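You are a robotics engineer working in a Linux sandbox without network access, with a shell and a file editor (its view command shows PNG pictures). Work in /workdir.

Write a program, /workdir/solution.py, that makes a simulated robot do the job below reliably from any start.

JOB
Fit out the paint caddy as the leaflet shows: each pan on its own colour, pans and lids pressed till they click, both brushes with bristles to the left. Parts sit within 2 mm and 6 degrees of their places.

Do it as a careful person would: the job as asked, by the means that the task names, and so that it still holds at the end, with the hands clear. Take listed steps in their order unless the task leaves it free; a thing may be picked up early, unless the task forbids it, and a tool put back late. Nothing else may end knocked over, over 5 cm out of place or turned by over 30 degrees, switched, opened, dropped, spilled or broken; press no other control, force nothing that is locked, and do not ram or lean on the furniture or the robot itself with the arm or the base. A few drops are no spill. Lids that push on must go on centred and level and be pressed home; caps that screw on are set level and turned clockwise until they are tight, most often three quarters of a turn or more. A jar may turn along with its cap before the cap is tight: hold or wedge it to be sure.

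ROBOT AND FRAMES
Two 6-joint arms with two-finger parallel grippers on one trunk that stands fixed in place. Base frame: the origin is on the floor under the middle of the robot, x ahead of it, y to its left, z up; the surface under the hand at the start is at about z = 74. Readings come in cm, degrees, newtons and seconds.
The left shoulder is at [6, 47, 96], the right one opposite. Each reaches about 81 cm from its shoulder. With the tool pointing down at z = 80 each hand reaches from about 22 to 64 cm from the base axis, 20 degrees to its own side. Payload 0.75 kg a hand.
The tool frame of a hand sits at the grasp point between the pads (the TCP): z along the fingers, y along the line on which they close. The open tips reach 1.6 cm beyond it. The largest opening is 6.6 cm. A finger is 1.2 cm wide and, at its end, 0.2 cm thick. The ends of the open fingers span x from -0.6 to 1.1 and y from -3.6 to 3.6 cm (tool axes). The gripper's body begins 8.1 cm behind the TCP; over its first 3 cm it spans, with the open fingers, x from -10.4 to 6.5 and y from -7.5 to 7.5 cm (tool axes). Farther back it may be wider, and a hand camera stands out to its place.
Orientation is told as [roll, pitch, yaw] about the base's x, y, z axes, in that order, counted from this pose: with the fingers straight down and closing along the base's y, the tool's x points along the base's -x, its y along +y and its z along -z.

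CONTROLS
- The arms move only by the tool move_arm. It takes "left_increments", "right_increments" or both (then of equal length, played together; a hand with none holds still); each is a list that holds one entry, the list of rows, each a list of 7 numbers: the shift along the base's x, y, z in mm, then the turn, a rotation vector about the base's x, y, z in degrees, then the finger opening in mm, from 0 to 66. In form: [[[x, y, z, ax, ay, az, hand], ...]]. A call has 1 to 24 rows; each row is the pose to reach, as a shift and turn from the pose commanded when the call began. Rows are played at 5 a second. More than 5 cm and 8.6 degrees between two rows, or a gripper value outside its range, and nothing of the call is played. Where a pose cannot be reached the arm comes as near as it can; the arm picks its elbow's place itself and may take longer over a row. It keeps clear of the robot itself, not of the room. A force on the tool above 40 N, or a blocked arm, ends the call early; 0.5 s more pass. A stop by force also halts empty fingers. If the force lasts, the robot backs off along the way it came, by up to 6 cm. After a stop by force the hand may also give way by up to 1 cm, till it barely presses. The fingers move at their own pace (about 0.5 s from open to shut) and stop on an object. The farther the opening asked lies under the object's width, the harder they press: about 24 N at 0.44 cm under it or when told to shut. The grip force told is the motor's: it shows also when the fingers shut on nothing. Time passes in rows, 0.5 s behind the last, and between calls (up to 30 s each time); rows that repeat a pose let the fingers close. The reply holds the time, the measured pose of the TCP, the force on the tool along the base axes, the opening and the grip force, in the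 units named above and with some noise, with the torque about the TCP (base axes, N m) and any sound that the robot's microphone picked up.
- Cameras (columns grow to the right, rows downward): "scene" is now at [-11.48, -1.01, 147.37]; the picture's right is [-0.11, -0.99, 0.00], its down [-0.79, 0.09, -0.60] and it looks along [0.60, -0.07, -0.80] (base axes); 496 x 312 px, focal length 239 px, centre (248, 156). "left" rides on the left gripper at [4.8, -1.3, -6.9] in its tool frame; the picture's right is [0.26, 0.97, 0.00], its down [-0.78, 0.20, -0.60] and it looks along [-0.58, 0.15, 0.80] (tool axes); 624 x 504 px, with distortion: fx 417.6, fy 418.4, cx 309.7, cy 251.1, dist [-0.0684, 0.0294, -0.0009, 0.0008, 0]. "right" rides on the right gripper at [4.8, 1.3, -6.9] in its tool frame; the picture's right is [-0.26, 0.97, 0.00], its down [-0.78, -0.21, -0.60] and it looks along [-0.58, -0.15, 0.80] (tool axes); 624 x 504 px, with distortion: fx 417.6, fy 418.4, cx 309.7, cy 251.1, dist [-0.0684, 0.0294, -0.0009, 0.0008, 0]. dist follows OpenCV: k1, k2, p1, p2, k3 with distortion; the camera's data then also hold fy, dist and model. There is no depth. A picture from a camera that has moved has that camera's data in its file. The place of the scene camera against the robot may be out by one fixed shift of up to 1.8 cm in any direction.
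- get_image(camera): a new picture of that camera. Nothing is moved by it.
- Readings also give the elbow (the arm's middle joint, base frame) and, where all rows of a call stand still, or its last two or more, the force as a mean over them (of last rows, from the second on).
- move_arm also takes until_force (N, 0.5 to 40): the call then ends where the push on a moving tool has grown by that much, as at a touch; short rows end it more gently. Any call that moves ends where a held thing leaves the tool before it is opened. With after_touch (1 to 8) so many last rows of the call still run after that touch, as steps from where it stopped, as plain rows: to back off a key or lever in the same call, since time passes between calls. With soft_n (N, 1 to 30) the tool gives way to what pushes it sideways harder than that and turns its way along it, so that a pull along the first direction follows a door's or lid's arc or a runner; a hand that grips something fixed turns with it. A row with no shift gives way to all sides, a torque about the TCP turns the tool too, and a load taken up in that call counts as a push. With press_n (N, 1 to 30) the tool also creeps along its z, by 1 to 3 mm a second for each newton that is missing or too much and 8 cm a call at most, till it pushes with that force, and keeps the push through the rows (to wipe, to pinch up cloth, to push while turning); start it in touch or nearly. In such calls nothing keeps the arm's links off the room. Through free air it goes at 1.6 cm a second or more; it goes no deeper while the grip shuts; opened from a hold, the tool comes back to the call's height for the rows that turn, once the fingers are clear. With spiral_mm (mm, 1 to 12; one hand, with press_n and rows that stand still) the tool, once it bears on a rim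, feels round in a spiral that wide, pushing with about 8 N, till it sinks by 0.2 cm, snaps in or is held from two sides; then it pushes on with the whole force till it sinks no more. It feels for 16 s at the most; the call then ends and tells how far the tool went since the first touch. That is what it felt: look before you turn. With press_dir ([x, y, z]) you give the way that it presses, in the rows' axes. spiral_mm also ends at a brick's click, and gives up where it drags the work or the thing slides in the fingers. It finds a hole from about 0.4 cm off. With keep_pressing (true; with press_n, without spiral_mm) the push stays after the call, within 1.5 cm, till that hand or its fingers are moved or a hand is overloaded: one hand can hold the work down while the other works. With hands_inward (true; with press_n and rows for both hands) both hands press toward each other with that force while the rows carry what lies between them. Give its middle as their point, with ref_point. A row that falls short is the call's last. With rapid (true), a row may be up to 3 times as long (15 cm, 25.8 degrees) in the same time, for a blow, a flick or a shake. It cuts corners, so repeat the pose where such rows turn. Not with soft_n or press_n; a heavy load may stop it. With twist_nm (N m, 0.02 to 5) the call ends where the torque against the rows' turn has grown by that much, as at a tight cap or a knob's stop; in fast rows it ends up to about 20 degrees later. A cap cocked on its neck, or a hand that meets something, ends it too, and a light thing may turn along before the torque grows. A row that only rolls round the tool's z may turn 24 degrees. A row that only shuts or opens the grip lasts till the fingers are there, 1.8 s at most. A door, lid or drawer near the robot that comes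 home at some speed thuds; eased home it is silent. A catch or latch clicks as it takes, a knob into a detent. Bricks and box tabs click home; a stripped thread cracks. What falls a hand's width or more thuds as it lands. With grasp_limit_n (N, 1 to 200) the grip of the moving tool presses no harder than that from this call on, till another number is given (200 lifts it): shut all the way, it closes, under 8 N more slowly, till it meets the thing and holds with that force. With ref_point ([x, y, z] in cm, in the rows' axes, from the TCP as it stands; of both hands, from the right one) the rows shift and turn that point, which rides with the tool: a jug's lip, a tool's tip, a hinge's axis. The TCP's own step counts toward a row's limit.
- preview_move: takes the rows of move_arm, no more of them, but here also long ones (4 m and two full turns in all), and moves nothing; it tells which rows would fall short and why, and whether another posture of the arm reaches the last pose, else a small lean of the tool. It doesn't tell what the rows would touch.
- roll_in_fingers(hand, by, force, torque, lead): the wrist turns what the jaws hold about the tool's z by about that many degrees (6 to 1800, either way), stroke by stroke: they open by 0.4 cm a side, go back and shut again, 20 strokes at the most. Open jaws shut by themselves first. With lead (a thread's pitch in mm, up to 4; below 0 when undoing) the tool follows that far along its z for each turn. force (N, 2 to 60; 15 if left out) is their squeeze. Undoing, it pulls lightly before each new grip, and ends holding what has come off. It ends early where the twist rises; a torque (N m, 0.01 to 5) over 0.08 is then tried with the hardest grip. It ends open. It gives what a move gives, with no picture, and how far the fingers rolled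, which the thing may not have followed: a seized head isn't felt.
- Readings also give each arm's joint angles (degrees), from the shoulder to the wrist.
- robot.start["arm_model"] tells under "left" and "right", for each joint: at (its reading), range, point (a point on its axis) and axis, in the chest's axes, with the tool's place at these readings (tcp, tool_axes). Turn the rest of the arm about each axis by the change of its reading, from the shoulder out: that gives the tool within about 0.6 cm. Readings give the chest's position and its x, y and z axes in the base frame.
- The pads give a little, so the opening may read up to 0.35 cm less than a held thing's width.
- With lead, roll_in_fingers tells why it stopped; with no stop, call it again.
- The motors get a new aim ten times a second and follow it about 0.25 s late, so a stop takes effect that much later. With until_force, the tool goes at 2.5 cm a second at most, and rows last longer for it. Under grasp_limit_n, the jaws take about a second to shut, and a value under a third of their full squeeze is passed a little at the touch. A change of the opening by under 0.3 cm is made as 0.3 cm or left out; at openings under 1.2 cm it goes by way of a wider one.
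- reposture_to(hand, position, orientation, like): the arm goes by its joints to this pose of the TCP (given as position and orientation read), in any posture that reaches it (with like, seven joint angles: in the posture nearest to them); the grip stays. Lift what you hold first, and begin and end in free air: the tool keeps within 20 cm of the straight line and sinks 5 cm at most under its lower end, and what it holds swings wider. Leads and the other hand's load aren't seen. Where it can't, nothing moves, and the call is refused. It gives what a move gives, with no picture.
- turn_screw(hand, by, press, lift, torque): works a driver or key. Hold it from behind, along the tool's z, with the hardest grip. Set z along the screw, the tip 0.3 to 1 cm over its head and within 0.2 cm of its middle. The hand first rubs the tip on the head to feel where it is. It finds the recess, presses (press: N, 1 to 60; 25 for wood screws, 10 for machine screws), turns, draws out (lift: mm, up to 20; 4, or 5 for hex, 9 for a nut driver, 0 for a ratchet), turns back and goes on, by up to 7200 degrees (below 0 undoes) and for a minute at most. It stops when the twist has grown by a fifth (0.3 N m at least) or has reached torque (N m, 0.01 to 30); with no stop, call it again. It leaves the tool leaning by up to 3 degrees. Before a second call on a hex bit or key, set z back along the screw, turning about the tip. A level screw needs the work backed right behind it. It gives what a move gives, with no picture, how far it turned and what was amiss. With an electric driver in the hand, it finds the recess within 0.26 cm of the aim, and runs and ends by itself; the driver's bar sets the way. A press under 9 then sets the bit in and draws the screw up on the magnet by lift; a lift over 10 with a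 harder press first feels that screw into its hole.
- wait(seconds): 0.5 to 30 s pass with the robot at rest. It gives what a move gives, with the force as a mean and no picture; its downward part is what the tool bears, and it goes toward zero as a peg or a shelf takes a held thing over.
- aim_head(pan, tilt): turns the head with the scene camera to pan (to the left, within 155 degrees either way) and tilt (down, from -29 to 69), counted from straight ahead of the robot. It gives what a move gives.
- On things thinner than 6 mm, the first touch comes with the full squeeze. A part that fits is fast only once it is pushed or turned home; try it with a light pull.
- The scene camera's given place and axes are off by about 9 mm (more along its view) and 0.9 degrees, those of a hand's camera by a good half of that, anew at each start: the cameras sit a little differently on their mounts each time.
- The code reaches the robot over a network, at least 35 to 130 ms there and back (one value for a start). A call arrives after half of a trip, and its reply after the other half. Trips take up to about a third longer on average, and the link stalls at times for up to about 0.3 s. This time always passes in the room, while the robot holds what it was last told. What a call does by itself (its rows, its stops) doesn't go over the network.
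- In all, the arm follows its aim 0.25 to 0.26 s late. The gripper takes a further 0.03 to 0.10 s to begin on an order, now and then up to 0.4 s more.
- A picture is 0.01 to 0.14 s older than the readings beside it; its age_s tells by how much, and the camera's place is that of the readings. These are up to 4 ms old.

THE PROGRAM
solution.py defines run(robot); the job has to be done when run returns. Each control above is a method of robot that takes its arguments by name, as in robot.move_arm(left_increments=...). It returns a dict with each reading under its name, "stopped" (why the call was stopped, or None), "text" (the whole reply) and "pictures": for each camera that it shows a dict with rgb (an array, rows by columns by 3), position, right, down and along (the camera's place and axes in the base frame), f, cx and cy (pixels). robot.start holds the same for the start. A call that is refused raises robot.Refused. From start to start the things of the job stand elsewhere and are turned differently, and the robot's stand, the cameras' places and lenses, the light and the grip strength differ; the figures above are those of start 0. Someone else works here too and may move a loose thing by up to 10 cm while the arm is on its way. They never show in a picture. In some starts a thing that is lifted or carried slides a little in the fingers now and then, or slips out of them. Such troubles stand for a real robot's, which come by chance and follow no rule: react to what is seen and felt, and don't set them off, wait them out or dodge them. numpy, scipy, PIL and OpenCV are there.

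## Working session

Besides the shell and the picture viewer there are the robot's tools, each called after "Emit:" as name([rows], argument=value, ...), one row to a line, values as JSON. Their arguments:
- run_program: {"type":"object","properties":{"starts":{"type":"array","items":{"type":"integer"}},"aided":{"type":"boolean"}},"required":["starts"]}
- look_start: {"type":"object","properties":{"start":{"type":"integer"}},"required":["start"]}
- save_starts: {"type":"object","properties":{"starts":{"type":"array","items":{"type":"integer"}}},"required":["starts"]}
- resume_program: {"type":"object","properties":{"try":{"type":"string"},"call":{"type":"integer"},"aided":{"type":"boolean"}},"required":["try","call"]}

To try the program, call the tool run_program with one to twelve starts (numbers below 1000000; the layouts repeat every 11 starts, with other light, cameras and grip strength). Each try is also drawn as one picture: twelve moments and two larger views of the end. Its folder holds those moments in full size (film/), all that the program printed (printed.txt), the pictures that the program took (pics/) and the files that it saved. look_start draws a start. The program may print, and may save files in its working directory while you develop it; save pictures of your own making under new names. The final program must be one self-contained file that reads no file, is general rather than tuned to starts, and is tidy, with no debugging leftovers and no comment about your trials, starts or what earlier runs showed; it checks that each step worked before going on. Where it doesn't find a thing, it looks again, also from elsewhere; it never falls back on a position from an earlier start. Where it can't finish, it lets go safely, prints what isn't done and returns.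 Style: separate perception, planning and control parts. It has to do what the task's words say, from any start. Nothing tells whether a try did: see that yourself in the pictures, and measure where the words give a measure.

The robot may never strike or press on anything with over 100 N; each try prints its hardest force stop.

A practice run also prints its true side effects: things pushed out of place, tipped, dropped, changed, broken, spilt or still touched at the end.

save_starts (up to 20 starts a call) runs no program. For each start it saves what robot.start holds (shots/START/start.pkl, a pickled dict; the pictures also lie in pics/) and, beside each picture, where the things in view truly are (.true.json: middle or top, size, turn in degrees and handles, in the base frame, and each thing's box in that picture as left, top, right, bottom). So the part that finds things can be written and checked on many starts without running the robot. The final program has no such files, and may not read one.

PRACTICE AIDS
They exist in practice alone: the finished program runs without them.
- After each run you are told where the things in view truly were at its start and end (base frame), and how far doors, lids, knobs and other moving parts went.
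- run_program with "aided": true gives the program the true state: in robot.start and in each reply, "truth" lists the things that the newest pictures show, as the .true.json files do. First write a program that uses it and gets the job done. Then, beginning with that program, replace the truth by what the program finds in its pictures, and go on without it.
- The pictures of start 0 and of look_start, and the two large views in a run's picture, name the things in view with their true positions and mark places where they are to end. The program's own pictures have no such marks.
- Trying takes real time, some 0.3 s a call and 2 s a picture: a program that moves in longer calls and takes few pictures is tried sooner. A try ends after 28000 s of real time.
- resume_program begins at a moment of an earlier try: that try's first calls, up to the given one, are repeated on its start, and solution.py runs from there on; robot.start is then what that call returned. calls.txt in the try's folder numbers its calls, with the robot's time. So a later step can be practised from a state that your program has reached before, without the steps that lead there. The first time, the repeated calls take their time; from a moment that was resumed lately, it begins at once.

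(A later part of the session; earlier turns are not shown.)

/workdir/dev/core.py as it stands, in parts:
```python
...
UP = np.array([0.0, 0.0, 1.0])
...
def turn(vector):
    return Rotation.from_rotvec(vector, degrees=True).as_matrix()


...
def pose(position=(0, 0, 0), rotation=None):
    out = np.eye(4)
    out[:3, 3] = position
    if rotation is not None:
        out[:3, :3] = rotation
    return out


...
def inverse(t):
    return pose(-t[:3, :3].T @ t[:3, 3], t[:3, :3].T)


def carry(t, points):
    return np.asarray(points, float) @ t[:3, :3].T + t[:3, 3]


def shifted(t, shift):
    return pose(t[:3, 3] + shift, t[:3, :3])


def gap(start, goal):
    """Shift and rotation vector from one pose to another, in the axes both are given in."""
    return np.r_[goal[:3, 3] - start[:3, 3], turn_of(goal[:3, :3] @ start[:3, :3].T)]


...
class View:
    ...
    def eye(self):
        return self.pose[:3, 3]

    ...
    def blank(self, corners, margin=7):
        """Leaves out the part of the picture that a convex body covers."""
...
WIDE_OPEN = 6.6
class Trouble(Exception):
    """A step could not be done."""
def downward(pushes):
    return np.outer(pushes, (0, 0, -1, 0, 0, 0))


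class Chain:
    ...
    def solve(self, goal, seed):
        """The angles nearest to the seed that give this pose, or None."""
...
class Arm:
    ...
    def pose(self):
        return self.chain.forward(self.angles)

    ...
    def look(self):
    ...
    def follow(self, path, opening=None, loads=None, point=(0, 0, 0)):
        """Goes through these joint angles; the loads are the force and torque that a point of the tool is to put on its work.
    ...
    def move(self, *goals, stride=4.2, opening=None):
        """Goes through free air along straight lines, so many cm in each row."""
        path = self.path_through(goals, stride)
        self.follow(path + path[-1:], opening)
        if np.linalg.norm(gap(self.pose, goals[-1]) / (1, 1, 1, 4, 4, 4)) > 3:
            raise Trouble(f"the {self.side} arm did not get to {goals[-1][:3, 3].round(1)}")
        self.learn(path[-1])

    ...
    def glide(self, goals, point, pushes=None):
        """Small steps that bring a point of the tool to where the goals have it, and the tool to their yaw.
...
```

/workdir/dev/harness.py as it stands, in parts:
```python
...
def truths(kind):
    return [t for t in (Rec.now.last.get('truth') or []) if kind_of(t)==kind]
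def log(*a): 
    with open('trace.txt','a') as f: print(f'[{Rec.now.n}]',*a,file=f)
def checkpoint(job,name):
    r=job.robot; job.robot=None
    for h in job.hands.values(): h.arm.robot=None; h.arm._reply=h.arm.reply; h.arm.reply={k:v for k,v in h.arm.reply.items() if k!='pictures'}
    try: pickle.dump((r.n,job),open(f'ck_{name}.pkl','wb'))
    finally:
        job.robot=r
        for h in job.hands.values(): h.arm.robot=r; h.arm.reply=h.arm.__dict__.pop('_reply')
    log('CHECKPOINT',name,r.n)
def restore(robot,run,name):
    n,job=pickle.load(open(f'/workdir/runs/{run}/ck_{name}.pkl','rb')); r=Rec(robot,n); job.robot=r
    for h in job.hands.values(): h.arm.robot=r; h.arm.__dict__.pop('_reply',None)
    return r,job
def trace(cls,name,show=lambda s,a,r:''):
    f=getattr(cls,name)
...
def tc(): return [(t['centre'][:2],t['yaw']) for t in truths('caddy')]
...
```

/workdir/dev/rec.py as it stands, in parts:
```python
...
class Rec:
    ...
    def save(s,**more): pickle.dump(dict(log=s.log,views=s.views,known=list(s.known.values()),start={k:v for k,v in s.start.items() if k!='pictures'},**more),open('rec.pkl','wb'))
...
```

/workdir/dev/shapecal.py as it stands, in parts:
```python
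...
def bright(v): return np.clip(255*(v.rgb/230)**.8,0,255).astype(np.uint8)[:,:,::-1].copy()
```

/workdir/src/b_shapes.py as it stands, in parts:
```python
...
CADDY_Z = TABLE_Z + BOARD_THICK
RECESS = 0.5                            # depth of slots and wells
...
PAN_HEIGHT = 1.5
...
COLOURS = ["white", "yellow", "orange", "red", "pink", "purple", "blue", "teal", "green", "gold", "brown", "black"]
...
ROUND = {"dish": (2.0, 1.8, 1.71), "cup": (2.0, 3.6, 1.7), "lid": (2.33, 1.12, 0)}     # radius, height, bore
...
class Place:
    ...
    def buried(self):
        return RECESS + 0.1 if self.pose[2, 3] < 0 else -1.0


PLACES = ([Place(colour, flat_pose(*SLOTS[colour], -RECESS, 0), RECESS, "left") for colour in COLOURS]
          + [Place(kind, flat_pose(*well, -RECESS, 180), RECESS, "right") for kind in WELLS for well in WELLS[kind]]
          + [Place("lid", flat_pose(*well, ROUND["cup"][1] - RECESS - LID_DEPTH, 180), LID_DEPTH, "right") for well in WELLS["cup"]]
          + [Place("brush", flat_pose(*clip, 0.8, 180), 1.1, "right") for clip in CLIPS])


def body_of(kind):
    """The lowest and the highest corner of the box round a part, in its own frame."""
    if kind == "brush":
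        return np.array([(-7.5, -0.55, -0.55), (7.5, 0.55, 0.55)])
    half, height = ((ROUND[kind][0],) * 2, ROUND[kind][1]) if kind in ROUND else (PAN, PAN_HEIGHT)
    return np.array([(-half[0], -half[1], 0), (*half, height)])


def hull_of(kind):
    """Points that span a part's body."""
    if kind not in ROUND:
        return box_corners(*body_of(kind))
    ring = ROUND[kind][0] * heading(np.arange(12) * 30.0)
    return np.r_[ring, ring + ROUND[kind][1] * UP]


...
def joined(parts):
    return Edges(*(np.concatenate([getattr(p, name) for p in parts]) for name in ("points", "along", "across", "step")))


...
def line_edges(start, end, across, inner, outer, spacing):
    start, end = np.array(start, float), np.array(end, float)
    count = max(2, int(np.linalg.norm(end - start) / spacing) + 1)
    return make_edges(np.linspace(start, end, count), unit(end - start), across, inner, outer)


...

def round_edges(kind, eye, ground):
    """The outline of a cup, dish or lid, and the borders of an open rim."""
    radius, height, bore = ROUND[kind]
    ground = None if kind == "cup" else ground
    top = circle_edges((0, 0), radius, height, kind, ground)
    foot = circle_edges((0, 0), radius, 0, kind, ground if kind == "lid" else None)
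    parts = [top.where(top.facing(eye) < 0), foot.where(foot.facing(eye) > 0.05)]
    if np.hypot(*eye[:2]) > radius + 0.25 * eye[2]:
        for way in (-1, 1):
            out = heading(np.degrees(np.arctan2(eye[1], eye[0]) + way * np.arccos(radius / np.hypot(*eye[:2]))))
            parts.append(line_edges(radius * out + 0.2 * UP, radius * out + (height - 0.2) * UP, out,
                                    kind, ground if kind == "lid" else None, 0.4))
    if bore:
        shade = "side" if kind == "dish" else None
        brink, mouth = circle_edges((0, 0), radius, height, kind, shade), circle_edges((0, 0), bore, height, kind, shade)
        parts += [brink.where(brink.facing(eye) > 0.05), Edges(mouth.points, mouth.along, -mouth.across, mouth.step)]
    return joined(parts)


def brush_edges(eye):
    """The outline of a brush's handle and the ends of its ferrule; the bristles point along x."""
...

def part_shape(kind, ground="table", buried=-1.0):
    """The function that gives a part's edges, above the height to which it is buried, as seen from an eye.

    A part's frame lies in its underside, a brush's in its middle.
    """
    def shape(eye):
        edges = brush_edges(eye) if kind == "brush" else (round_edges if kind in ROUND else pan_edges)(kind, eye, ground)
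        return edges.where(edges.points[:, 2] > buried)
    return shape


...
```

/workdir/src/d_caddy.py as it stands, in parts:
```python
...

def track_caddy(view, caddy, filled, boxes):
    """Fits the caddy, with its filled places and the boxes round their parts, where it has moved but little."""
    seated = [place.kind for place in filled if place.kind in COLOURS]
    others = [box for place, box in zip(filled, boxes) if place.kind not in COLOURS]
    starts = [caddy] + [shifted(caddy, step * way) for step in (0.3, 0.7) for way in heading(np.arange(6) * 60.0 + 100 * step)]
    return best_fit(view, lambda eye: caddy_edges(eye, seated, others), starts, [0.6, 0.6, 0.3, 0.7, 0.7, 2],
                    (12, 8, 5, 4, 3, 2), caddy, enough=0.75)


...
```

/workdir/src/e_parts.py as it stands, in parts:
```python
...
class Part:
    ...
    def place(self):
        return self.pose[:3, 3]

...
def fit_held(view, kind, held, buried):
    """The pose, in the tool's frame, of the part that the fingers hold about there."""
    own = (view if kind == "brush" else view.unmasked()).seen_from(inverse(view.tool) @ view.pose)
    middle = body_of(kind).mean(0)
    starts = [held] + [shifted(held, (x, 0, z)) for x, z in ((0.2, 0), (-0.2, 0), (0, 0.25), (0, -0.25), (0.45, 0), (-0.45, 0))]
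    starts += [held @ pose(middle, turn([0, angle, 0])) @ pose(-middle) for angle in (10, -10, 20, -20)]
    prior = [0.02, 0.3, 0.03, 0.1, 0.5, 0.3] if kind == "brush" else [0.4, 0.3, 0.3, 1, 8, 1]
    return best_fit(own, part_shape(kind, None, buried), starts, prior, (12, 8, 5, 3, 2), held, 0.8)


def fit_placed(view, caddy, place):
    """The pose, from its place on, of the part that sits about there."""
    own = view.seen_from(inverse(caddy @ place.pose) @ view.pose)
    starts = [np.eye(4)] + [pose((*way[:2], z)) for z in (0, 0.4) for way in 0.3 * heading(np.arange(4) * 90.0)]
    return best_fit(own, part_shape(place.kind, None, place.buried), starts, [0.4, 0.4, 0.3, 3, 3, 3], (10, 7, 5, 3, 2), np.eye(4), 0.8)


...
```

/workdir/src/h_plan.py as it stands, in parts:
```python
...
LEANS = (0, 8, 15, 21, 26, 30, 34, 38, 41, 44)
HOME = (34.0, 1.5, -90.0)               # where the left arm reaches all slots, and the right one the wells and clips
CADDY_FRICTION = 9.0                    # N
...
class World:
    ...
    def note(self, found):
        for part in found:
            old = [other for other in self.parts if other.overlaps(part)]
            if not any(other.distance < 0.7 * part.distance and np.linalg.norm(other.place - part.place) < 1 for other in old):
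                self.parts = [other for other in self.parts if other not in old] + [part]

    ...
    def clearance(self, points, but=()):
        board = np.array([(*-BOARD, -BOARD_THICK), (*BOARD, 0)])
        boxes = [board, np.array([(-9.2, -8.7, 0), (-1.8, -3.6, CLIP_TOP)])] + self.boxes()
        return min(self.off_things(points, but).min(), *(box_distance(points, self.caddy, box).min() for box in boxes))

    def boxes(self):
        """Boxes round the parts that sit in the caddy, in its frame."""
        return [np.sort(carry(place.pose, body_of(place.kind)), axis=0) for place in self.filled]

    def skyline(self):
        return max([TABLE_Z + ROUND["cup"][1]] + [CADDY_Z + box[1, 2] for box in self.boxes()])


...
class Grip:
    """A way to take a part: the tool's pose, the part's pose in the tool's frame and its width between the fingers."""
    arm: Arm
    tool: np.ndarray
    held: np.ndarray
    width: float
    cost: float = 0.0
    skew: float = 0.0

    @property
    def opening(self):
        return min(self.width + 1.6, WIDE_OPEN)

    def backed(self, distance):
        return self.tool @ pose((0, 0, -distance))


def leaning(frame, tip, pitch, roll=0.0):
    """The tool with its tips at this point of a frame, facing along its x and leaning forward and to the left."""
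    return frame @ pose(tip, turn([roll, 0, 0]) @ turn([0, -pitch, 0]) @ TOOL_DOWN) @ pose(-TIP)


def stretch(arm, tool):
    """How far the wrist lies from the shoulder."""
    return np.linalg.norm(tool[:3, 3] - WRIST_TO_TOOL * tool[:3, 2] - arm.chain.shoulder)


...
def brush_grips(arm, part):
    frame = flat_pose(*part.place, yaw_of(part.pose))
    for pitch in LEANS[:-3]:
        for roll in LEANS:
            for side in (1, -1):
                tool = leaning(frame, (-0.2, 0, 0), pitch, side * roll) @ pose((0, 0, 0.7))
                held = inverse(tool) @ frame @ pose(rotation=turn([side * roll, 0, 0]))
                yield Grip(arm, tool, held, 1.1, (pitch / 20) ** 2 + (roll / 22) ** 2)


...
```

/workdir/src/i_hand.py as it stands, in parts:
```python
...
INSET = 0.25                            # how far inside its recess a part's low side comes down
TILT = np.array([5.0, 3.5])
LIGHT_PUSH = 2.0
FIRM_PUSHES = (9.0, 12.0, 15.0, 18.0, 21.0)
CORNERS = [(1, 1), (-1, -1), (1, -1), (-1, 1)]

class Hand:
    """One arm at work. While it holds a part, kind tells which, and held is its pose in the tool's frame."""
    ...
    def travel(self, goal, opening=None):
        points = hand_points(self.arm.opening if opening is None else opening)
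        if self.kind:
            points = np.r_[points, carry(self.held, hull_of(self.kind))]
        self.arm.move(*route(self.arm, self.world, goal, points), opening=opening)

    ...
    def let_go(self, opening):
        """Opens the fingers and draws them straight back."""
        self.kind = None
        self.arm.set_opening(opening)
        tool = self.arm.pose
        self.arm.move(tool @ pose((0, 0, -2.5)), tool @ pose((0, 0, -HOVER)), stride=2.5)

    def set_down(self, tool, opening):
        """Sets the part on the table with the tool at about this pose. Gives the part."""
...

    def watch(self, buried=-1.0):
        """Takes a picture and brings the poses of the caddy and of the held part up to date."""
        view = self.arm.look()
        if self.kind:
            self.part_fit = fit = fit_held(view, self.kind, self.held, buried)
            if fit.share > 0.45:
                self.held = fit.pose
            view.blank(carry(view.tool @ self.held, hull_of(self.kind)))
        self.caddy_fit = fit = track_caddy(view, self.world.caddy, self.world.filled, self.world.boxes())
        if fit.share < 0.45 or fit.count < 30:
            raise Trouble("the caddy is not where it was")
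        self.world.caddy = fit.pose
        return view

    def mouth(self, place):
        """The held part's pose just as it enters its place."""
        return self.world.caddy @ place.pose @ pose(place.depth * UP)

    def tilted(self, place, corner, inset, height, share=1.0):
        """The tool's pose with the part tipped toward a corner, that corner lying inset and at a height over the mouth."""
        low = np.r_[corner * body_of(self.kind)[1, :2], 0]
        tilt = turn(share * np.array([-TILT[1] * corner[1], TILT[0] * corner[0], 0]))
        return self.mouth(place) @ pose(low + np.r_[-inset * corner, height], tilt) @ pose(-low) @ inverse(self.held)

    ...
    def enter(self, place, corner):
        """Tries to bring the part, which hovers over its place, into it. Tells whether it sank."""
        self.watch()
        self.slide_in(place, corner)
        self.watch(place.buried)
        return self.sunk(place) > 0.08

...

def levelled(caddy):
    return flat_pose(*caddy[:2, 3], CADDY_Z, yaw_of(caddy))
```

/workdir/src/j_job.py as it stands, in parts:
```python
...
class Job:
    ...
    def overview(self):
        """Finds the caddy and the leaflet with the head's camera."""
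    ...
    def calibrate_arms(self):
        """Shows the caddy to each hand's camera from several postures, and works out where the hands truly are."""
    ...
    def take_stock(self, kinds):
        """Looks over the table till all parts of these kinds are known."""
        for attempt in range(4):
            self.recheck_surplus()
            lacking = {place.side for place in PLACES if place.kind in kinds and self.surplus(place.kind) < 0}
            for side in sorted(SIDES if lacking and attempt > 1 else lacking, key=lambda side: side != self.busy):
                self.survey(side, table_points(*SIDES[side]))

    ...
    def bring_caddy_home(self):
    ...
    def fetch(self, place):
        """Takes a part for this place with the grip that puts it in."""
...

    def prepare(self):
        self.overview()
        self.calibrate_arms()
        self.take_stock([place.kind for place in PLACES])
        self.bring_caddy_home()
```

View /workdir/start0/pics/000_scene.png

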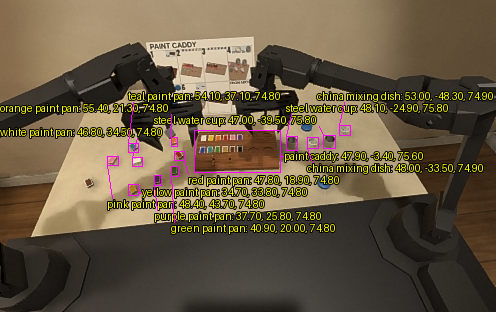

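```bash
cd /workdir && python - <<'E'
import re
def sub(path,old,new,count=1):
    s=open(path).read(); assert old in s,(path,old); open(path,'w').write(s.replace(old,new,count))
sub('src/b_shapes.py','''def round_edges(kind''','''def held_white_edges(eye):
    """The edges of the white pan that show between the fingers, where its top lies in shade and its near side is bright."""
    near = np.sign(eye[0])
    crossing = [(1, 0.18, "side", "dull"), (1, PAN_HEIGHT, "side", "rim"), (0.8, PAN_HEIGHT, "side", "rim"), (-1, PAN_HEIGHT, "rim", None)]
    parts = [line_edges((near * x, -1.45, z), (near * x, 1.45, z), (near * np.sign(x), 0, 0), *tones, 0.2) for x, z, *tones in crossing]
    return joined(parts + [line_edges((near, y, 0.3), (near, y, 1.4), (0, y, 0), "rim", "black", 0.07) for y in (-1.62, 1.62)])


def round_edges(kind''')
sub('src/b_shapes.py','''def part_shape(kind, ground="table", buried=-1.0):''','''def part_shape(kind, ground="table", buried=-1.0, held=False):''')
sub('src/b_shapes.py','''        edges = brush_edges(eye) if kind == "brush" else (round_edges if kind in ROUND else pan_edges)(kind, eye, ground)
''','''        if kind == "brush":
            return brush_edges(eye)
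        if kind == "white" and held:
            edges = held_white_edges(eye)
        else:
            edges = (round_edges if kind in ROUND else pan_edges)(kind, eye, ground)
''')
sub('src/e_parts.py','part_shape(kind, None, buried), starts, prior, (12, 8, 5, 3, 2), held, 0.8)','part_shape(kind, None, buried, True), starts, prior, (12, 8, 5, 3, 2), held, 0.85)')
sub('src/h_plan.py','HOME = (34.0, 1.5, -90.0)   ','HOME = (33.7, 2.2, -90.0)   ')
sub('src/h_plan.py','''    for pitch in LEANS[:-3]:
        for roll in LEANS:
            for side in (1, -1):
                tool = leaning(frame, (-0.2, 0, 0), pitch, side * roll) @ pose((0, 0, 0.7))
                held = inverse(tool) @ frame @ pose(rotation=turn([side * roll, 0, 0]))
                yield Grip(arm, tool, held, 1.1, (pitch / 20) ** 2 + (roll / 22) ** 2)''','''    for pitch in LEANS[1:-3]:
        for roll in LEANS:
            for side in (1, -1):
                tool = leaning(frame, (-0.2, 0, 0), pitch, side * roll) @ pose((0, 0, 0.45))
                held = inverse(tool) @ frame @ pose(rotation=turn([side * roll, 0, 0]))
                yield Grip(arm, tool, held, 1.1, (pitch / 20) ** 2 + (roll / 22) ** 2, margin=1.6 - roll / 80)''')
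sub('src/h_plan.py','''    skew: float = 0.0

    @property
    def opening(self):
        return min(self.width + 1.6, WIDE_OPEN)''','''    skew: float = 0.0
    margin: float = 1.6

    @property
    def opening(self):
        return min(self.width + self.margin, WIDE_OPEN)''')
s=open('src/i_hand.py').read()
a=s.index('    def tilted('); b=s.index('def levelled')
s=s[:a]+'''    def tilted(self, place, corner, inset, height):
        """The tool's pose with the part tipped toward a corner, that corner lying inset and at a height over the mouth.

        A lid goes over what the other parts go into, so that its low side is set outward instead.
        """
        low = np.r_[corner * body_of(self.kind)[1, :2], 0]
        tilt = turn([-TILT[1] * corner[1], TILT[0] * corner[0], 0])
        shift = corner * (inset if self.kind == "lid" else -inset)
        return self.mouth(place) @ pose(low + np.r_[shift, height], tilt) @ pose(-low) @ inverse(self.held)

    def corners(self, place):
        """The ways to tip the held part that the arm has reach for."""
        ways = np.array([(0, 0)] if self.kind == "brush" else SIDEWAYS if self.kind in ROUND else CORNERS, float)
        reach = [stretch(self.arm, self.tilted(place, way, 0, 1.3)) for way in ways]
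        return [way for way, far in zip(ways, reach) if far <= max(58.0, min(reach))]

    def sunk(self, place):
        """How deep the held part lies in its place."""
        return -(inverse(self.mouth(place)) @ self.arm.pose @ self.held)[2, 3]

    def slide_in(self, place, corner):
        """Sets the tipped part's low corner into the recess and slides it against the wall, so that the rest drops in."""
        arm, point = self.arm, self.held[:3, 3]
        arm.move(self.tilted(place, corner, INSET, 0.5), stride=0.5)
        for _ in range(3):
            goal = self.tilted(place, corner, INSET, 0.35)
            if np.linalg.norm((carry(goal, point) - carry(arm.pose, point))[:2]) > 0.08:
                arm.glide([goal] * 2, point)
        steps = [(INSET, 0.1, 0), (INSET, -0.15, 0.5), (INSET, -0.15, 1)]
        steps += [(inset, -0.2, 1) for inset in np.linspace(INSET, -0.25, 7)[1:]]
        steps += [(-0.25, -0.3, 1), (-0.1, -0.4, 1.5), (0, -0.4, 2), (0, -0.4, 1)]
        arm.glide([self.tilted(place, corner, inset, height) for inset, height, _ in steps], point,
                  [LIGHT_PUSH * share for _, _, share in steps])

    def press(self, place, push):
        """Sets the part level in its place, pushes it down and eases off. Tells whether it clicked."""
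        arm = self.arm
        goal = arm.chain.solve(self.world.caddy @ place.pose @ inverse(self.held), arm.angles)
        pushes = np.r_[LIGHT_PUSH, np.arange(LIGHT_PUSH, push, 3.0), [push] * 3, push / 2, 1, 1]
        path = [arm.angles + (goal - arm.angles) * min(1.0, (row + 1) / 3) for row in range(len(pushes))]
        arm.follow(path, None, downward(pushes), self.held[:3, 3])
        return self.clicked()

    def clicked(self):
        return "snap" in self.arm.sounds or "click" in self.arm.sounds

    def enter(self, place, corner):
        """Tries to bring the part, which hovers over its place, all the way into it. Tells whether that worked."""
        self.watch()
        self.arm.sounds = ""
        self.slide_in(place, corner)
        for push in FIRM_PUSHES if place.clicks else GENTLE_PUSHES:
            if self.press(place, push):
                return True
            self.watch(place.buried)
            if self.sunk(place) < 0.22:
                break
            if not place.clicks and self.sunk(place) > place.depth - 0.2:
                return True
        return False

    def put_in(self, place):
        """Puts the held part into its place and, if it is one that clicks, presses it till it does."""
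        corners = self.corners(place)
        for attempt in range(6):
            corner = corners[attempt % len(corners)]
            if attempt:
                self.arm.move(shifted(self.arm.pose, (self.sunk(place) + 1.3) * UP), self.tilted(place, corner, INSET, 1.3), stride=0.6)
            else:
                self.travel(self.tilted(place, corner, INSET, 1.3))
            if self.enter(place, corner):
                return
        raise Trouble(f"the {self.kind} does not go into its place")

    def sits(self, place):
        """Whether a picture shows a part in this place."""
        self.place_fit = fit = fit_placed(self.watch(place), self.world.caddy, place)
        miss = gap(np.eye(4), fit.pose)
        return fit.share > 0.5 and np.linalg.norm(miss[:2]) < 0.2 and abs(miss[2]) < 0.3


'''+s[b:]
s=s.replace('''FIRM_PUSHES = (9.0, 12.0, 15.0, 18.0, 21.0)
CORNERS = [(1, 1), (-1, -1), (1, -1), (-1, 1)]''','''GENTLE_PUSHES = (5.0, 9.0, 13.0)
FIRM_PUSHES = (9.0, 12.0, 15.0)
CORNERS = [(1, 1), (-1, -1), (1, -1), (-1, 1)]
SIDEWAYS = [(1, 0), (-1, 0), (0, 1), (0, -1)]''')
s=s.replace('''    def watch(self, buried=-1.0):
        """Takes a picture and brings the poses of the caddy and of the held part up to date."""
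        view = self.arm.look()
        if self.kind:
            self.part_fit = fit = fit_held(view, self.kind, self.held, buried)
            if fit.share > 0.45:
                self.held = fit.pose
            view.blank(carry(view.tool @ self.held, hull_of(self.kind)))
        self.caddy_fit = fit = track_caddy(view, self.world.caddy, self.world.filled, self.world.boxes())
''','''    def watch(self, entered=None):
        """Takes a picture and brings the poses of the caddy and of the held part up to date, with a part in the place entered."""
        view, filled = self.arm.look(), self.world.filled
        if self.kind:
            self.part_fit = fit = fit_held(view, self.kind, self.held, entered.buried if entered else -1.0)
            if fit.share > 0.45:
                self.held = fit.pose
            view.blank(carry(view.tool @ self.held, hull_of(self.kind)))
        elif entered:
            filled = filled + [entered]
        self.caddy_fit = fit = track_caddy(view, self.world.caddy, filled)
''').replace('self.watch(place.buried)','self.watch(place)')
open('src/i_hand.py','w').write(s)
sub('src/d_caddy.py','''def track_caddy(view, caddy, filled, boxes):
    """Fits the caddy, with its filled places and the boxes round their parts, where it has moved but little."""''','''def track_caddy(view, caddy, filled):
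    """Fits the caddy, with parts in these places, where it has moved but little."""''')
sub('src/d_caddy.py','others = [box for place, box in zip(filled, boxes) if place.kind not in COLOURS]','others = [place.box for place in filled if place.kind not in COLOURS]')
sub('src/b_shapes.py','''        return RECESS + 0.1 if self.pose[2, 3] < 0 else -1.0
''','''        return RECESS + 0.1 if self.pose[2, 3] < 0 else -1.0

    @property
    def clicks(self):
        return self.kind in COLOURS or self.kind == "lid"

    @property
    def box(self):
        return np.sort(carry(self.pose, body_of(self.kind)), axis=0)
''')
sub('src/h_plan.py','''    def boxes(self):
        """Boxes round the parts that sit in the caddy, in its frame."""
        return [np.sort(carry(place.pose, body_of(place.kind)), axis=0) for place in self.filled]

''','')
sub('src/h_plan.py','+ self.boxes()\n','+ [place.box for place in self.filled]\n')
sub('src/h_plan.py','[CADDY_Z + box[1, 2] for box in self.boxes()]','[CADDY_Z + place.box[1, 2] for place in self.filled]')
s=open('src/j_job.py').read()
a=s.index('    def prepare(')
s=s[:a]+'''    def unload(self, hand, grip):
        """Sets a part that is still in the hand back where it was taken."""
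        if abs(hand.arm.width - hand.width) < 0.4:
            self.world.note([hand.set_down(grip.tool, grip.opening)])
        else:
            hand.let_go(WIDE_OPEN)

    def fill(self, place):
        """Puts a part into its place and makes sure that it sits there."""
        grip = self.fetch(place)
        hand = self.hands[place.side]
        try:
            hand.put_in(place)
        except Trouble:
            self.unload(hand, grip)
            raise
        hand.let_go(hand.width + 1.0)
        if not hand.sits(place):
            raise Trouble(f"the {place.kind} does not sit in its place")
        self.world.filled.append(place)

    def prepare(self):
        self.overview()
        self.calibrate_arms()
        self.take_stock([place.kind for place in PLACES])
        self.bring_caddy_home()
'''
open('src/j_job.py','w').write(s)
s=open('dev/harness.py').read()
s+='''
_put_in=Hand.put_in
def put_in(s,place):
    s.place=place; job=Rec.now.job; checkpoint(job,f'held{PLACES.index(place)}'); return _put_in(s,place)
Hand.put_in=put_in
trace(Hand,'sits',lambda s,a,r:f'{a[0].kind} {r} {gap(np.eye(4),s.place_fit.pose)} s{s.place_fit.share:.2f} T{[(t["centre"],t["foot_top_z"],t["tilt"],t["yaw"]) for t in truths(a[0].kind) if np.linalg.norm(t["centre"]-carry(s.world.caddy,a[0].pose[:3,3]))<4]} {tc()}')
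'''
s=s.replace("    for h in job.hands.values(): h.arm.robot=r; h.arm.__dict__.pop('_reply',None)\n","    for h in job.hands.values(): h.arm.robot=r; h.arm.__dict__.pop('_reply',None)\n    r.job=job; job.world.filled=[next(p for p in PLACES if p.kind==q.kind and np.allclose(p.pose[:2,3],q.pose[:2,3],atol=.5)) for q in job.world.filled]\n")
open('dev/harness.py','w').write(s)
E
./build.sh; cat > solution.py <<'E'
import sys; sys.path.insert(0,'/workdir/dev')
from harness import *
def run(robot):
    robot=Rec(robot); job=robot.job=Job(robot); w=job.world
    try:
        job.prepare(); checkpoint(job,'home')
        for i in [0,5,11,12,13,14,15,16,17,18,19]:
            pl=PLACES[i]
            try: job.fill(pl)
            except Trouble as e:
                log('FAILED',pl.kind,e)
                if 'does not sit' in str(e): w.filled.append(pl)
            checkpoint(job,f'done{i}')
    except Exception: log(traceback.format_exc())
    finally: robot.save()
E
python -c "import solution"
```

```text
(no output)
```

Emit:
run_program(starts=[0,1,5,7,9], aided=true)

```text
start 0: the program ran to its end; ended at 511 s after 306 calls; force stops 0; side effects: none; picture: runs/022_start0/film.png
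truly, at the start (base frame, cm): paint caddy middle [47.9, -3.4, 75.6], turned -95.0 degrees; steel water cup middle [47.0, -39.5, 75.8], turned -2.0 degrees; china mixing dish middle [48.0, -33.5, 74.9], turned 165.0 degrees; pocket brush middle [70.2, -23.7, 76.0], turned -178.0 degrees; steel water cup middle [48.1, -24.9, 75.8], turned 90.0 degrees; china mixing dish middle [53.0, -48.3, 74.9], turned 135.0 degrees; pocket brush middle [74.5, -23.5, 76.0], turned -178.0 degrees; white paint pan middle [46.8, 34.5, 74.8], turned -165.0 degrees; yellow paint pan middle [34.7, 33.8, 74.8], turned 124.0 degrees; orange paint pan middle [55.4, 21.3, 74.8], turned -80.0 degrees; red paint pan middle [47.8, 18.9, 74.8], turned 125.0 degrees; pink paint pan middle [48.4, 43.7, 74.8], turned -109.0 degrees; purple paint pan middle [37.7, 25.8, 74.8], turned 96.0 degrees; blue paint pan middle [63.0, 24.0, 74.8], turned -102.0 degrees; teal paint pan middle [54.1, 37.1, 74.8], turned 131.0 degrees; green paint pan middle [40.9, 20.0, 74.8], turned -86.0 degrees
truly, at the end (base frame, cm): paint caddy middle [33.6, 2.4, 75.6], turned -93.0 degrees; steel water cup middle [38.9, -4.3, 77.1], turned 36.0 degrees; china mixing dish middle [31.5, -4.0, 76.2], turned -158.0 degrees; pocket brush middle [29.3, 8.0, 76.9], turned 177.0 degrees; steel water cup middle [38.7, -10.1, 77.1], turned 99.0 degrees; china mixing dish middle [31.1, -9.7, 76.2], turned -84.0 degrees; pocket brush middle [26.2, 8.0, 76.9], turned 176.0 degrees; yellow paint pan middle [34.7, 33.8, 74.8], turned 124.0 degrees; orange paint pan middle [55.4, 21.3, 74.8], turned -80.0 degrees; red paint pan middle [29.4, 25.7, 74.8], turned 139.0 degrees; pink paint pan middle [48.4, 43.7, 74.8], turned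 -109.0 degrees; purple paint pan middle [39.4, 0.9, 76.1], turned 87.0 degrees; blue paint pan middle [63.0, 24.0, 74.8], turned -102.0 degrees; teal paint pan middle [54.1, 37.1, 74.8], turned 131.0 degrees; green paint pan middle [45.9, 26.0, 74.8], turned -27.0 degrees; gold paint pan middle [62.5, 14.3, 74.8], turned 82.0 degrees
Trying again: the fingers did not close on the lid
Trying again: a part is not where it was

start 1: the program ran to its end; ended at 480 s after 290 calls; force stops 0; side effects: none; picture: runs/022_start1/film.png
truly, at the start (base frame, cm): paint caddy middle [47.5, -4.2, 75.6], turned -82.0 degrees; steel water cup middle [65.2, -5.4, 75.8], turned 20.0 degrees; china mixing dish middle [51.0, -45.1, 74.9], turned 88.0 degrees; pocket brush middle [66.8, -31.8, 76.0], turned -158.0 degrees; steel water cup middle [40.8, -45.3, 75.8], turned -96.0 degrees; china mixing dish middle [63.2, -48.4, 74.9], turned -156.0 degrees; pocket brush middle [70.9, -30.0, 76.0], turned -158.0 degrees; white paint pan middle [52.7, 41.8, 74.8], turned -75.0 degrees; yellow paint pan middle [36.9, 32.4, 74.8], turned 85.0 degrees; orange paint pan middle [59.8, 28.2, 74.8], turned -119.0 degrees; red paint pan middle [58.0, 19.5, 74.8], turned -74.0 degrees; pink paint pan middle [60.2, 34.7, 74.8], turned -60.0 degrees; purple paint pan middle [33.5, 16.8, 74.8], turned 35.0 degrees; blue paint pan middle [46.5, 28.0, 74.8], turned 141.0 degrees; teal paint pan middle [68.2, 25.9, 74.8], turned 145.0 degrees; green paint pan middle [52.4, 23.2, 74.8], turned -156.0 degrees
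truly, at the end (base frame, cm): paint caddy middle [34.6, 1.8, 75.6], turned -87.0 degrees; steel water cup middle [41.0, -10.0, 77.1], turned 80.0 degrees; china mixing dish middle [33.1, -4.7, 76.2], turned 178.0 degrees; pocket brush middle [29.6, 6.9, 76.9], turned -177.0 degrees; steel water cup middle [40.6, -4.3, 77.1], turned -52.0 degrees; china mixing dish middle [33.5, -10.5, 76.2], turned -106.0 degrees; pocket brush middle [26.6, 6.8, 76.9], turned -177.0 degrees; white paint pan middle [39.8, 15.5, 76.1], turned -86.0 degrees; yellow paint pan middle [36.9, 32.4, 74.8], turned 85.0 degrees; orange paint pan middle [59.8, 28.2, 74.8], turned -119.0 degrees; red paint pan middle [58.0, 19.5, 74.8], turned -74.0 degrees; pink paint pan middle [60.2, 34.7, 74.8], turned -60.0 degrees; purple paint pan middle [40.6, 1.0, 76.1], turned 93.0 degrees; blue paint pan middle [46.5, 28.0, 74.8], turned 141.0 degrees; teal paint pan middle [68.2, 25.9, 74.8], turned 145.0 degrees; green paint pan middle [52.4, 23.2, 74.8], turned -156.0 degrees
Trying again: the fingers did not close on the black
Trying again: a part is not where it was

start 5: the program ran to its end; ended at 576 s after 345 calls; force stops 0; side effects: none; picture: runs/022_start5/film.png
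truly, at the start (base frame, cm): paint caddy middle [47.8, 2.4, 75.6], turned -1.0 degrees; steel water cup middle [36.8, -34.2, 75.8], turned -126.0 degrees; china mixing dish middle [46.1, -41.6, 74.9], turned -141.0 degrees; pocket brush middle [66.4, -34.7, 76.0], turned -176.0 degrees; steel water cup middle [42.9, -12.2, 75.8], turned -103.0 degrees; china mixing dish middle [68.3, -21.6, 74.9], turned -25.0 degrees; pocket brush middle [70.7, -34.3, 76.0], turned -176.0 degrees; white paint pan middle [47.4, 31.2, 74.8], turned -138.0 degrees; orange paint pan middle [45.0, 16.8, 74.8], turned 138.0 degrees; red paint pan middle [51.1, 17.3, 74.8], turned -114.0 degrees; pink paint pan middle [62.9, 37.5, 74.8], turned -37.0 degrees; purple paint pan middle [27.7, 7.7, 74.8], turned -100.0 degrees; blue paint pan middle [49.3, 25.3, 74.8], turned -86.0 degrees; teal paint pan middle [51.3, 36.9, 74.8], turned -107.0 degrees; green paint pan middle [35.6, 22.5, 74.8], turned 70.0 degrees; gold paint pan middle [57.6, 24.6, 74.8], turned -78.0 degrees
truly, at the end (base frame, cm): paint caddy middle [34.1, 2.2, 75.6], turned -87.0 degrees; steel water cup middle [40.1, -3.9, 77.1], turned -57.0 degrees; china mixing dish middle [32.7, -4.3, 76.2], turned -41.0 degrees; pocket brush middle [29.1, 7.4, 76.9], turned -177.0 degrees; steel water cup middle [40.5, -9.7, 77.1], turned -71.0 degrees; china mixing dish middle [55.8, -31.3, 74.9], turned -29.0 degrees; pocket brush middle [26.1, 7.2, 76.9], turned -177.0 degrees; white paint pan middle [39.2, 15.8, 76.1], turned 93.0 degrees; orange paint pan middle [43.3, 37.4, 74.8], turned 167.0 degrees; red paint pan middle [51.1, 17.3, 74.8], turned -114.0 degrees; pink paint pan middle [62.9, 37.5, 74.8], turned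 -37.0 degrees; purple paint pan middle [40.1, 1.3, 76.1], turned 93.0 degrees; blue paint pan middle [49.3, 25.3, 74.8], turned -86.0 degrees; teal paint pan middle [51.3, 36.9, 74.8], turned -107.0 degrees; green paint pan middle [32.9, 26.9, 74.8], turned 55.0 degrees; gold paint pan middle [57.6, 24.6, 74.8], turned -78.0 degrees
Trying again: the fingers did not close on the purple
Trying again: a part is not where it was

start 7: the program ran to its end; ended at 589 s after 348 calls; force stops 0; side effects: none; picture: runs/022_start7/film.png
truly, at the start (base frame, cm): paint caddy middle [55.1, -8.7, 75.6], turned 91.0 degrees; steel water cup middle [70.2, -23.7, 75.8], turned 44.0 degrees; china mixing dish middle [34.1, -37.4, 74.9], turned 84.0 degrees; pocket brush middle [61.1, -37.0, 76.0], turned 176.0 degrees; steel water cup middle [32.9, -11.6, 75.8], turned -121.0 degrees; china mixing dish middle [72.2, -54.4, 74.9], turned -156.0 degrees; pocket brush middle [65.5, -37.2, 76.0], turned 176.0 degrees; white paint pan middle [53.3, 33.0, 74.8], turned -120.0 degrees; yellow paint pan middle [44.9, 28.5, 74.8], turned -60.0 degrees; orange paint pan middle [63.2, 25.2, 74.8], turned -9.0 degrees; red paint pan middle [51.7, 12.4, 74.8], turned -102.0 degrees; pink paint pan middle [61.4, 33.0, 74.8], turned -48.0 degrees; purple paint pan middle [41.6, 10.5, 74.8], turned 91.0 degrees; blue paint pan middle [57.7, 18.8, 74.8], turned -104.0 degrees; teal paint pan middle [72.5, 29.0, 74.8], turned 168.0 degrees; green paint pan middle [45.6, 16.4, 74.8], turned 173.0 degrees
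truly, at the end (base frame, cm): paint caddy middle [34.2, 2.4, 75.6], turned -90.0 degrees; steel water cup middle [40.1, -9.8, 77.1], turned 108.0 degrees; china mixing dish middle [32.5, -4.1, 76.2], turned 168.0 degrees; pocket brush middle [29.6, 7.9, 76.9], turned -179.0 degrees; steel water cup middle [40.0, -4.1, 77.1], turned -74.0 degrees; china mixing dish middle [32.5, -9.9, 76.2], turned -59.0 degrees; pocket brush middle [26.5, 8.0, 76.9], turned -180.0 degrees; yellow paint pan middle [44.9, 28.5, 74.8], turned -60.0 degrees; orange paint pan middle [63.2, 25.2, 74.8], turned -9.0 degrees; red paint pan middle [54.2, 25.4, 74.8], turned -114.0 degrees; pink paint pan middle [61.4, 33.0, 74.8], turned -48.0 degrees; purple paint pan middle [40.2, 1.2, 76.1], turned -90.0 degrees; blue paint pan middle [57.7, 18.8, 74.8], turned -104.0 degrees; teal paint pan middle [72.5, 29.0, 74.8], turned 168.0 degrees; green paint pan middle [37.6, 27.0, 74.8], turned 148.0 degrees; gold paint pan middle [59.6, 14.0, 74.8], turned 108.0 degrees

start 9: the program ran to its end; ended at 534 s after 319 calls; force stops 0; side effects: none; picture: runs/022_start9/film.png
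truly, at the start (base frame, cm): paint caddy middle [43.9, -6.1, 75.6], turned 5.0 degrees; steel water cup middle [41.8, -47.2, 75.8], turned -104.0 degrees; china mixing dish middle [34.3, -41.7, 74.9], turned 108.0 degrees; pocket brush middle [64.4, -33.0, 76.0], turned 156.0 degrees; steel water cup middle [51.6, -33.1, 75.8], turned -165.0 degrees; china mixing dish middle [31.5, -28.7, 74.9], turned -88.0 degrees; pocket brush middle [68.5, -34.7, 76.0], turned 156.0 degrees; white paint pan middle [45.9, 39.9, 74.8], turned 176.0 degrees; yellow paint pan middle [29.8, 27.1, 74.8], turned -109.0 degrees; orange paint pan middle [55.6, 22.0, 74.8], turned 152.0 degrees; red paint pan middle [43.7, 9.3, 74.8], turned 23.0 degrees; pink paint pan middle [52.6, 40.2, 74.8], turned -37.0 degrees; purple paint pan middle [49.2, 15.7, 74.8], turned 163.0 degrees; blue paint pan middle [40.2, 16.8, 74.8], turned 0.0 degrees; teal paint pan middle [66.6, 32.6, 74.8], turned 106.0 degrees; green paint pan middle [43.4, 27.2, 74.8], turned 5.0 degrees
truly, at the end (base frame, cm): paint caddy middle [33.1, 2.5, 75.6], turned -86.0 degrees; steel water cup middle [39.2, -3.5, 77.1], turned -56.0 degrees; china mixing dish middle [31.7, -4.0, 76.2], turned -155.0 degrees; pocket brush middle [28.2, 7.7, 76.9], turned -177.0 degrees; steel water cup middle [39.6, -9.3, 77.1], turned -135.0 degrees; china mixing dish middle [31.5, -28.6, 74.9], turned -87.0 degrees; pocket brush middle [67.3, -34.6, 76.0], turned -24.0 degrees; white paint pan middle [38.2, 16.1, 76.1], turned 93.0 degrees; yellow paint pan middle [29.8, 27.1, 74.8], turned -109.0 degrees; orange paint pan middle [55.6, 22.0, 74.8], turned 152.0 degrees; red paint pan middle [36.9, 27.1, 74.8], turned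 58.0 degrees; pink paint pan middle [52.6, 40.2, 74.8], turned -37.0 degrees; purple paint pan middle [39.1, 1.7, 76.1], turned 94.0 degrees; blue paint pan middle [50.5, 26.9, 74.8], turned 66.0 degrees; teal paint pan middle [66.6, 32.6, 74.8], turned 106.0 degrees; green paint pan middle [43.4, 27.2, 74.8], turned 5.0 degrees
Trying again: the fingers did not close on the blue
Trying again: a part is not where it was
```

```bash
cd /workdir; for s in 0 1 5 7 9; do echo "== $s"; sed -n '/CHECKPOINT home/,$p' runs/022_start$s/trace.txt | grep -E "TEXT|enter|sits|FAILED|TROUBLE|Error" | grep -v "heard: snap'\]$" | sed -E 's/ \[\(\[[0-9., -]*\], [-0-9.]*\)\]$//' | cut -c1-170 | awk '/enter/ && /True/ {printf "%s %s %s%s %s | ",$1,$3,$4,$5,$NF; next} {print}'; done
```

```text
== 0
[112] white [1.1.] 0.53 | [115] sits white True [-0.03 -0.01  0.14  0.04 -0.2  -0.21] s1.00 T[([40.3, 15.3, 76.1], [75.3, 76.9], 0, 87.0)]
[125] purple [-1.-1.] 0.49 | [128] sits purple True [ 0.02  0.   -0.04  0.21  0.53  0.01] s1.00 T[([39.4, 0.9, 76.1], [75.3, 76.9], 0, 87.0)]
[140] black [1.1.] 0.52 | [143] sits black True [ 0.01  0.   -0.05 -0.03  0.81  0.5 ] s1.00 T[]
[158] dish [1.0.] 0.61 | [161] sits dish True [ 0.01 -0.03 -0.2  -0.29 -0.04 -0.  ] s0.98 T[([31.5, -4.0, 76.2], [75.3, 77.1], 0, -158.0)]
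[178] dish [1.0.] 0.63 | [181] sits dish True [ 0.05  0.01 -0.2  -0.2   0.06 -0.  ] s1.00 T[([31.1, -9.7, 76.2], [75.3, 77.1], 0, -84.0)]
[193] cup [1.0.] 0.51 | [196] sits cup True [ 0.02 -0.05 -0.06 -1.07  0.27 -0.  ] s0.98 T[([39.0, -4.3, 77.1], [75.3, 79.0], 2, 30.0)]
[207] cup [1.0.] 0.56 | [210] sits cup True [-0.01  0.1   0.3  -2.02 -1.69  0.05] s0.52 T[([38.6, -10.1, 77.1], [75.3, 78.9], 0, 103.0)]
[220] take TROUBLE the fingers did not close on the lid
[234] lid [1.0.] 1.26 | [237] sits lid True [ 0.02  0.05  0.13 -0.22 -0.37  0.  ] s1.00 T[]
[269] lid [1.0.] 1.37 | [272] sits lid False [ 0.33  0.04 -0.34 -0.45 -0.36 -0.  ] s1.00 T[]
[272] FAILED lid the lid does not sit in its place
[283] brush [0.0.] 1.37 | [286] sits brush True [-0.07 -0.05  0.16 -0.    1.06 -0.41] s0.88 T[([29.3, 8.0, 76.9], [76.1, 77.7], 90, 177.0)]
[303] brush [0.0.] 1.24 | [306] sits brush True [-0.14  0.02 -0.   -0.    0.38 -0.48] s0.80 T[([29.3, 8.0, 76.9], [76.1, 77.7], 90, 177.0), ([26.2, 8.0, 76.9], [76.1, 77.7], 90, 176.0)]
== 1
[113] white [1.1.] 0.52 | [116] sits white True [-0.01 -0.01  0.08  0.11 -0.15  0.26] s0.96 T[([39.8, 15.4, 76.1], [75.3, 76.9], 0, -86.0)]
[128] purple [-1.-1.] 0.45 | [131] sits purple True [ 0.   -0.01  0.02 -0.01  0.17  0.1 ] s1.00 T[([40.6, 1.0, 76.1], [75.3, 76.9], 0, 93.0)]
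[142] black [1.1.] 0.52 | [145] sits black True [ 0.01 -0.   -0.01  0.23  0.12  0.35] s1.00 T[]
[159] dish [1.0.] 0.56 | [162] sits dish True [-0.    0.02 -0.2  -0.22  0.24 -0.  ] s1.00 T[([33.1, -4.7, 76.2], [75.3, 77.1], 0, 178.0)]
[176] dish [1.0.] 0.75 | [179] sits dish True [-0.01  0.01 -0.2  -0.02  0.41 -0.  ] s0.98 T[([33.5, -10.5, 76.2], [75.3, 77.1], 0, -106.0)]
[190] cup [1.0.] 0.55 | [193] sits cup True [-0.05  0.03 -0.08 -0.27  1.42  0.  ] s0.98 T[([40.6, -4.3, 77.1], [75.3, 79.0], 2, -51.0)]
[220] cup [1.0.] 0.60 | [223] sits cup True [-0.03 -0.   -0.14 -0.06  0.13 -0.  ] s0.98 T[([41.0, -10.1, 77.1], [75.3, 78.9], 0, 78.0)]
[233] lid [1.0.] 0.76 | [236] sits lid True [ 0.02  0.05  0.17  0.02  0.95 -0.  ] s0.93 T[]
[250] lid [1.0.] 0.82 | [253] sits lid False [ 0.3  -0.01 -0.29 -0.01 -0.16 -0.  ] s0.89 T[]
[253] FAILED lid the lid does not sit in its place
[269] brush [0.0.] 1.00 | [272] sits brush True [-0.09  0.02  0.1  -0.    1.09  0.48] s0.96 T[([29.6, 6.9, 76.9], [76.1, 77.7], 90, -177.0)]
[287] brush [0.0.] 0.92 | [290] sits brush True [ 0.03  0.01  0.07 -0.    0.88  0.1 ] s0.85 T[([29.6, 6.9, 76.9], [76.1, 77.7], 90, -177.0), ([26.6, 6.8, 76.9], [76.1, 77.7], 90, -177.0)]
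== 5
[168] white [1.1.] 0.51 | [171] sits white True [-0.01 -0.01  0.08  0.12  0.07 -0.27] s0.98 T[([39.4, 15.8, 76.1], [75.3, 76.9], 0, 93.0)]
[186] purple [-1.-1.] 0.47 | [189] sits purple True [ 0.02  0.01 -0.    0.25  0.07  0.1 ] s1.00 T[([40.2, 1.4, 76.1], [75.3, 76.9], 0, 94.0)]
[202] black [1.1.] 0.50 | [205] sits black True [ 0.02  0.01 -0.02  0.21  0.22  0.12] s1.00 T[]
[218] dish [1.0.] 0.64 | [221] sits dish True [ 0.09 -0.05 -0.17 -0.38  0.14 -0.  ] s0.99 T[([32.8, -4.2, 76.2], [75.3, 77.1], 0, -40.0)]
[246] watch TROUBLE the caddy is not where it was
[246] enter TROUBLE the caddy is not where it was
[250] FAILED dish the caddy is not where it was
[262] cup [1.0.] 0.51 | [265] sits cup True [-0.08  0.03 -0.05  0.02  1.78 -0.01] s0.97 T[([40.2, -3.9, 77.1], [75.3, 79.0], 2, -57.0)]
[279] cup [1.0.] 0.63 | [282] sits cup True [-0.02  0.02 -0.14 -0.19  0.44 -0.  ] s0.98 T[([40.5, -9.7, 77.1], [75.3, 78.9], 0, -69.0)]
[294] lid [1.0.] 1.39 | [297] sits lid True [-0.04  0.06  0.14 -0.16 -0.79  0.  ] s1.00 T[]
[310] lid [1.0.] 1.13 | [313] sits lid True [-0.01 -0.    0.12 -0.14 -0.42  0.  ] s0.93 T[]
[325] brush [0.0.] 1.32 | [328] sits brush True [ 0.04  0.02  0.11 -0.    0.86 -0.06] s0.88 T[([29.1, 7.4, 76.9], [76.1, 77.7], 90, -177.0)]
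[342] brush [0.0.] 0.98 | [345] sits brush True [ 0.01 -0.02  0.17 -0.    1.01 -0.1 ] s0.81 T[([29.1, 7.4, 76.9], [76.1, 77.7], 90, -177.0), ([26.1, 7.2, 76.9], [76.1, 77.7], 90, -177.0)]
== 7
[165] white [1.1.] 0.52 | [168] sits white True [-0.03 -0.01  0.16  0.26 -0.32  0.13] s1.00 T[([40.1, 15.7, 76.1], [75.3, 76.9], 0, 90.0)]
[184] purple [-1.-1.] 0.47 | [187] sits purple True [ 0.02 -0.   -0.05  0.02  0.57 -0.18] s1.00 T[([40.2, 1.2, 76.1], [75.3, 76.9], 0, -90.0)]
[197] black [1.1.] 0.60 | [200] sits black True [ 0.01  0.01 -0.08  0.04  0.59 -0.05] s1.00 T[]
[213] dish [1.0.] 0.73 | [216] sits dish True [-0.02  0.02 -0.2  -0.16 -0.1  -0.  ] s1.00 T[([32.5, -4.1, 76.2], [75.3, 77.1], 0, 168.0)]
[240] dish [1.0.] 0.83 | [243] sits dish True [-0.   -0.01 -0.21 -0.3   0.02 -0.  ] s0.92 T[([32.5, -9.9, 76.2], [75.3, 77.1], 0, -59.0)]
[256] cup [1.0.] 0.58 | [259] sits cup True [-0.05  0.   -0.1   0.12  0.52 -0.  ] s0.98 T[([40.0, -4.0, 77.1], [75.3, 78.9], 0, -73.0)]
[284] cup [1.0.] 0.54 | [287] sits cup True [-0.04  0.02 -0.09 -0.49  0.3  -0.  ] s0.96 T[([40.0, -9.8, 77.1], [75.3, 78.9], 0, 110.0)]
[299] lid [1.0.] 1.19 | [302] sits lid True [-0.04  0.01  0.11  0.09 -0.12  0.  ] s0.98 T[]
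[313] lid [1.0.] 1.04 | [316] sits lid True [-0.01 -0.01  0.09 -0.52 -0.42 -0.  ] s1.00 T[]
[328] brush [0.0.] 1.17 | [331] sits brush True [ 0.12 -0.03  0.16  0.    0.37  0.94] s0.86 T[([29.6, 7.9, 76.9], [76.1, 77.7], 90, -179.0)]
[345] brush [0.0.] 0.92 | [348] sits brush True [ 0.17  0.04  0.13 -0.   -0.09 -0.33] s0.80 T[([29.6, 7.9, 76.9], [76.1, 77.7], 90, -179.0), ([26.5, 8.0, 76.9], [76.1, 77.7], 90, -180.0)]
== 9
[147] enter white [1. 1.] False sunk 0.19
[153] white [-1.-1.] 0.59 | [156] sits white True [ 0.01 -0.02  0.09 -0.38 -1.44 -1.27] s0.77 T[([38.3, 16.1, 76.1], [75.3, 76.9], 0, 92.0)]
[169] purple [-1.-1.] 0.52 | [172] sits purple True [-0.02 -0.    0.1   0.18 -0.16  0.08] s1.00 T[([39.1, 1.7, 76.1], [75.3, 76.9], 0, 94.0)]
[185] black [1.1.] 0.50 | [188] sits black True [-0.02 -0.01  0.08 -0.03 -0.15  0.18] s1.00 T[]
[204] dish [1.0.] 0.65 | [207] sits dish True [ 0.   -0.01 -0.19 -0.44  0.05 -0.  ] s1.00 T[([31.7, -4.0, 76.2], [75.3, 77.1], 0, -155.0)]
[219] watch TROUBLE the caddy is not where it was
[219] enter TROUBLE the caddy is not where it was
[223] FAILED dish the caddy is not where it was
[235] cup [1.0.] 0.55 | [238] sits cup True [ 0.04 -0.05 -0.14  0.11  0.59 -0.  ] s0.97 T[([39.3, -3.5, 77.1], [75.3, 78.9], 0, -54.0)]
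[252] cup [1.0.] 0.57 | [255] sits cup True [-0.05  0.01 -0.12 -0.35  0.82  0.  ] s0.98 T[([39.6, -9.4, 77.1], [75.3, 78.9], 0, -132.0)]
[268] lid [1.0.] 0.81 | [271] sits lid True [ 0.01 -0.01  0.14 -0.11 -0.12  0.  ] s0.98 T[]
[281] lid [1.0.] 0.95 | [284] sits lid True [ 0.01  0.    0.08 -0.23 -0.3   0.  ] s1.00 T[]
[300] brush [0.0.] 1.02 | [303] sits brush True [-0.02 -0.07  0.27 -0.    1.56 -0.22] s0.83 T[([28.2, 7.7, 76.9], [76.1, 77.7], 90, -177.0)]
[315] watch TROUBLE the caddy is not where it was
[315] enter TROUBLE the caddy is not where it was
[319] FAILED brush the caddy is not where it was
```

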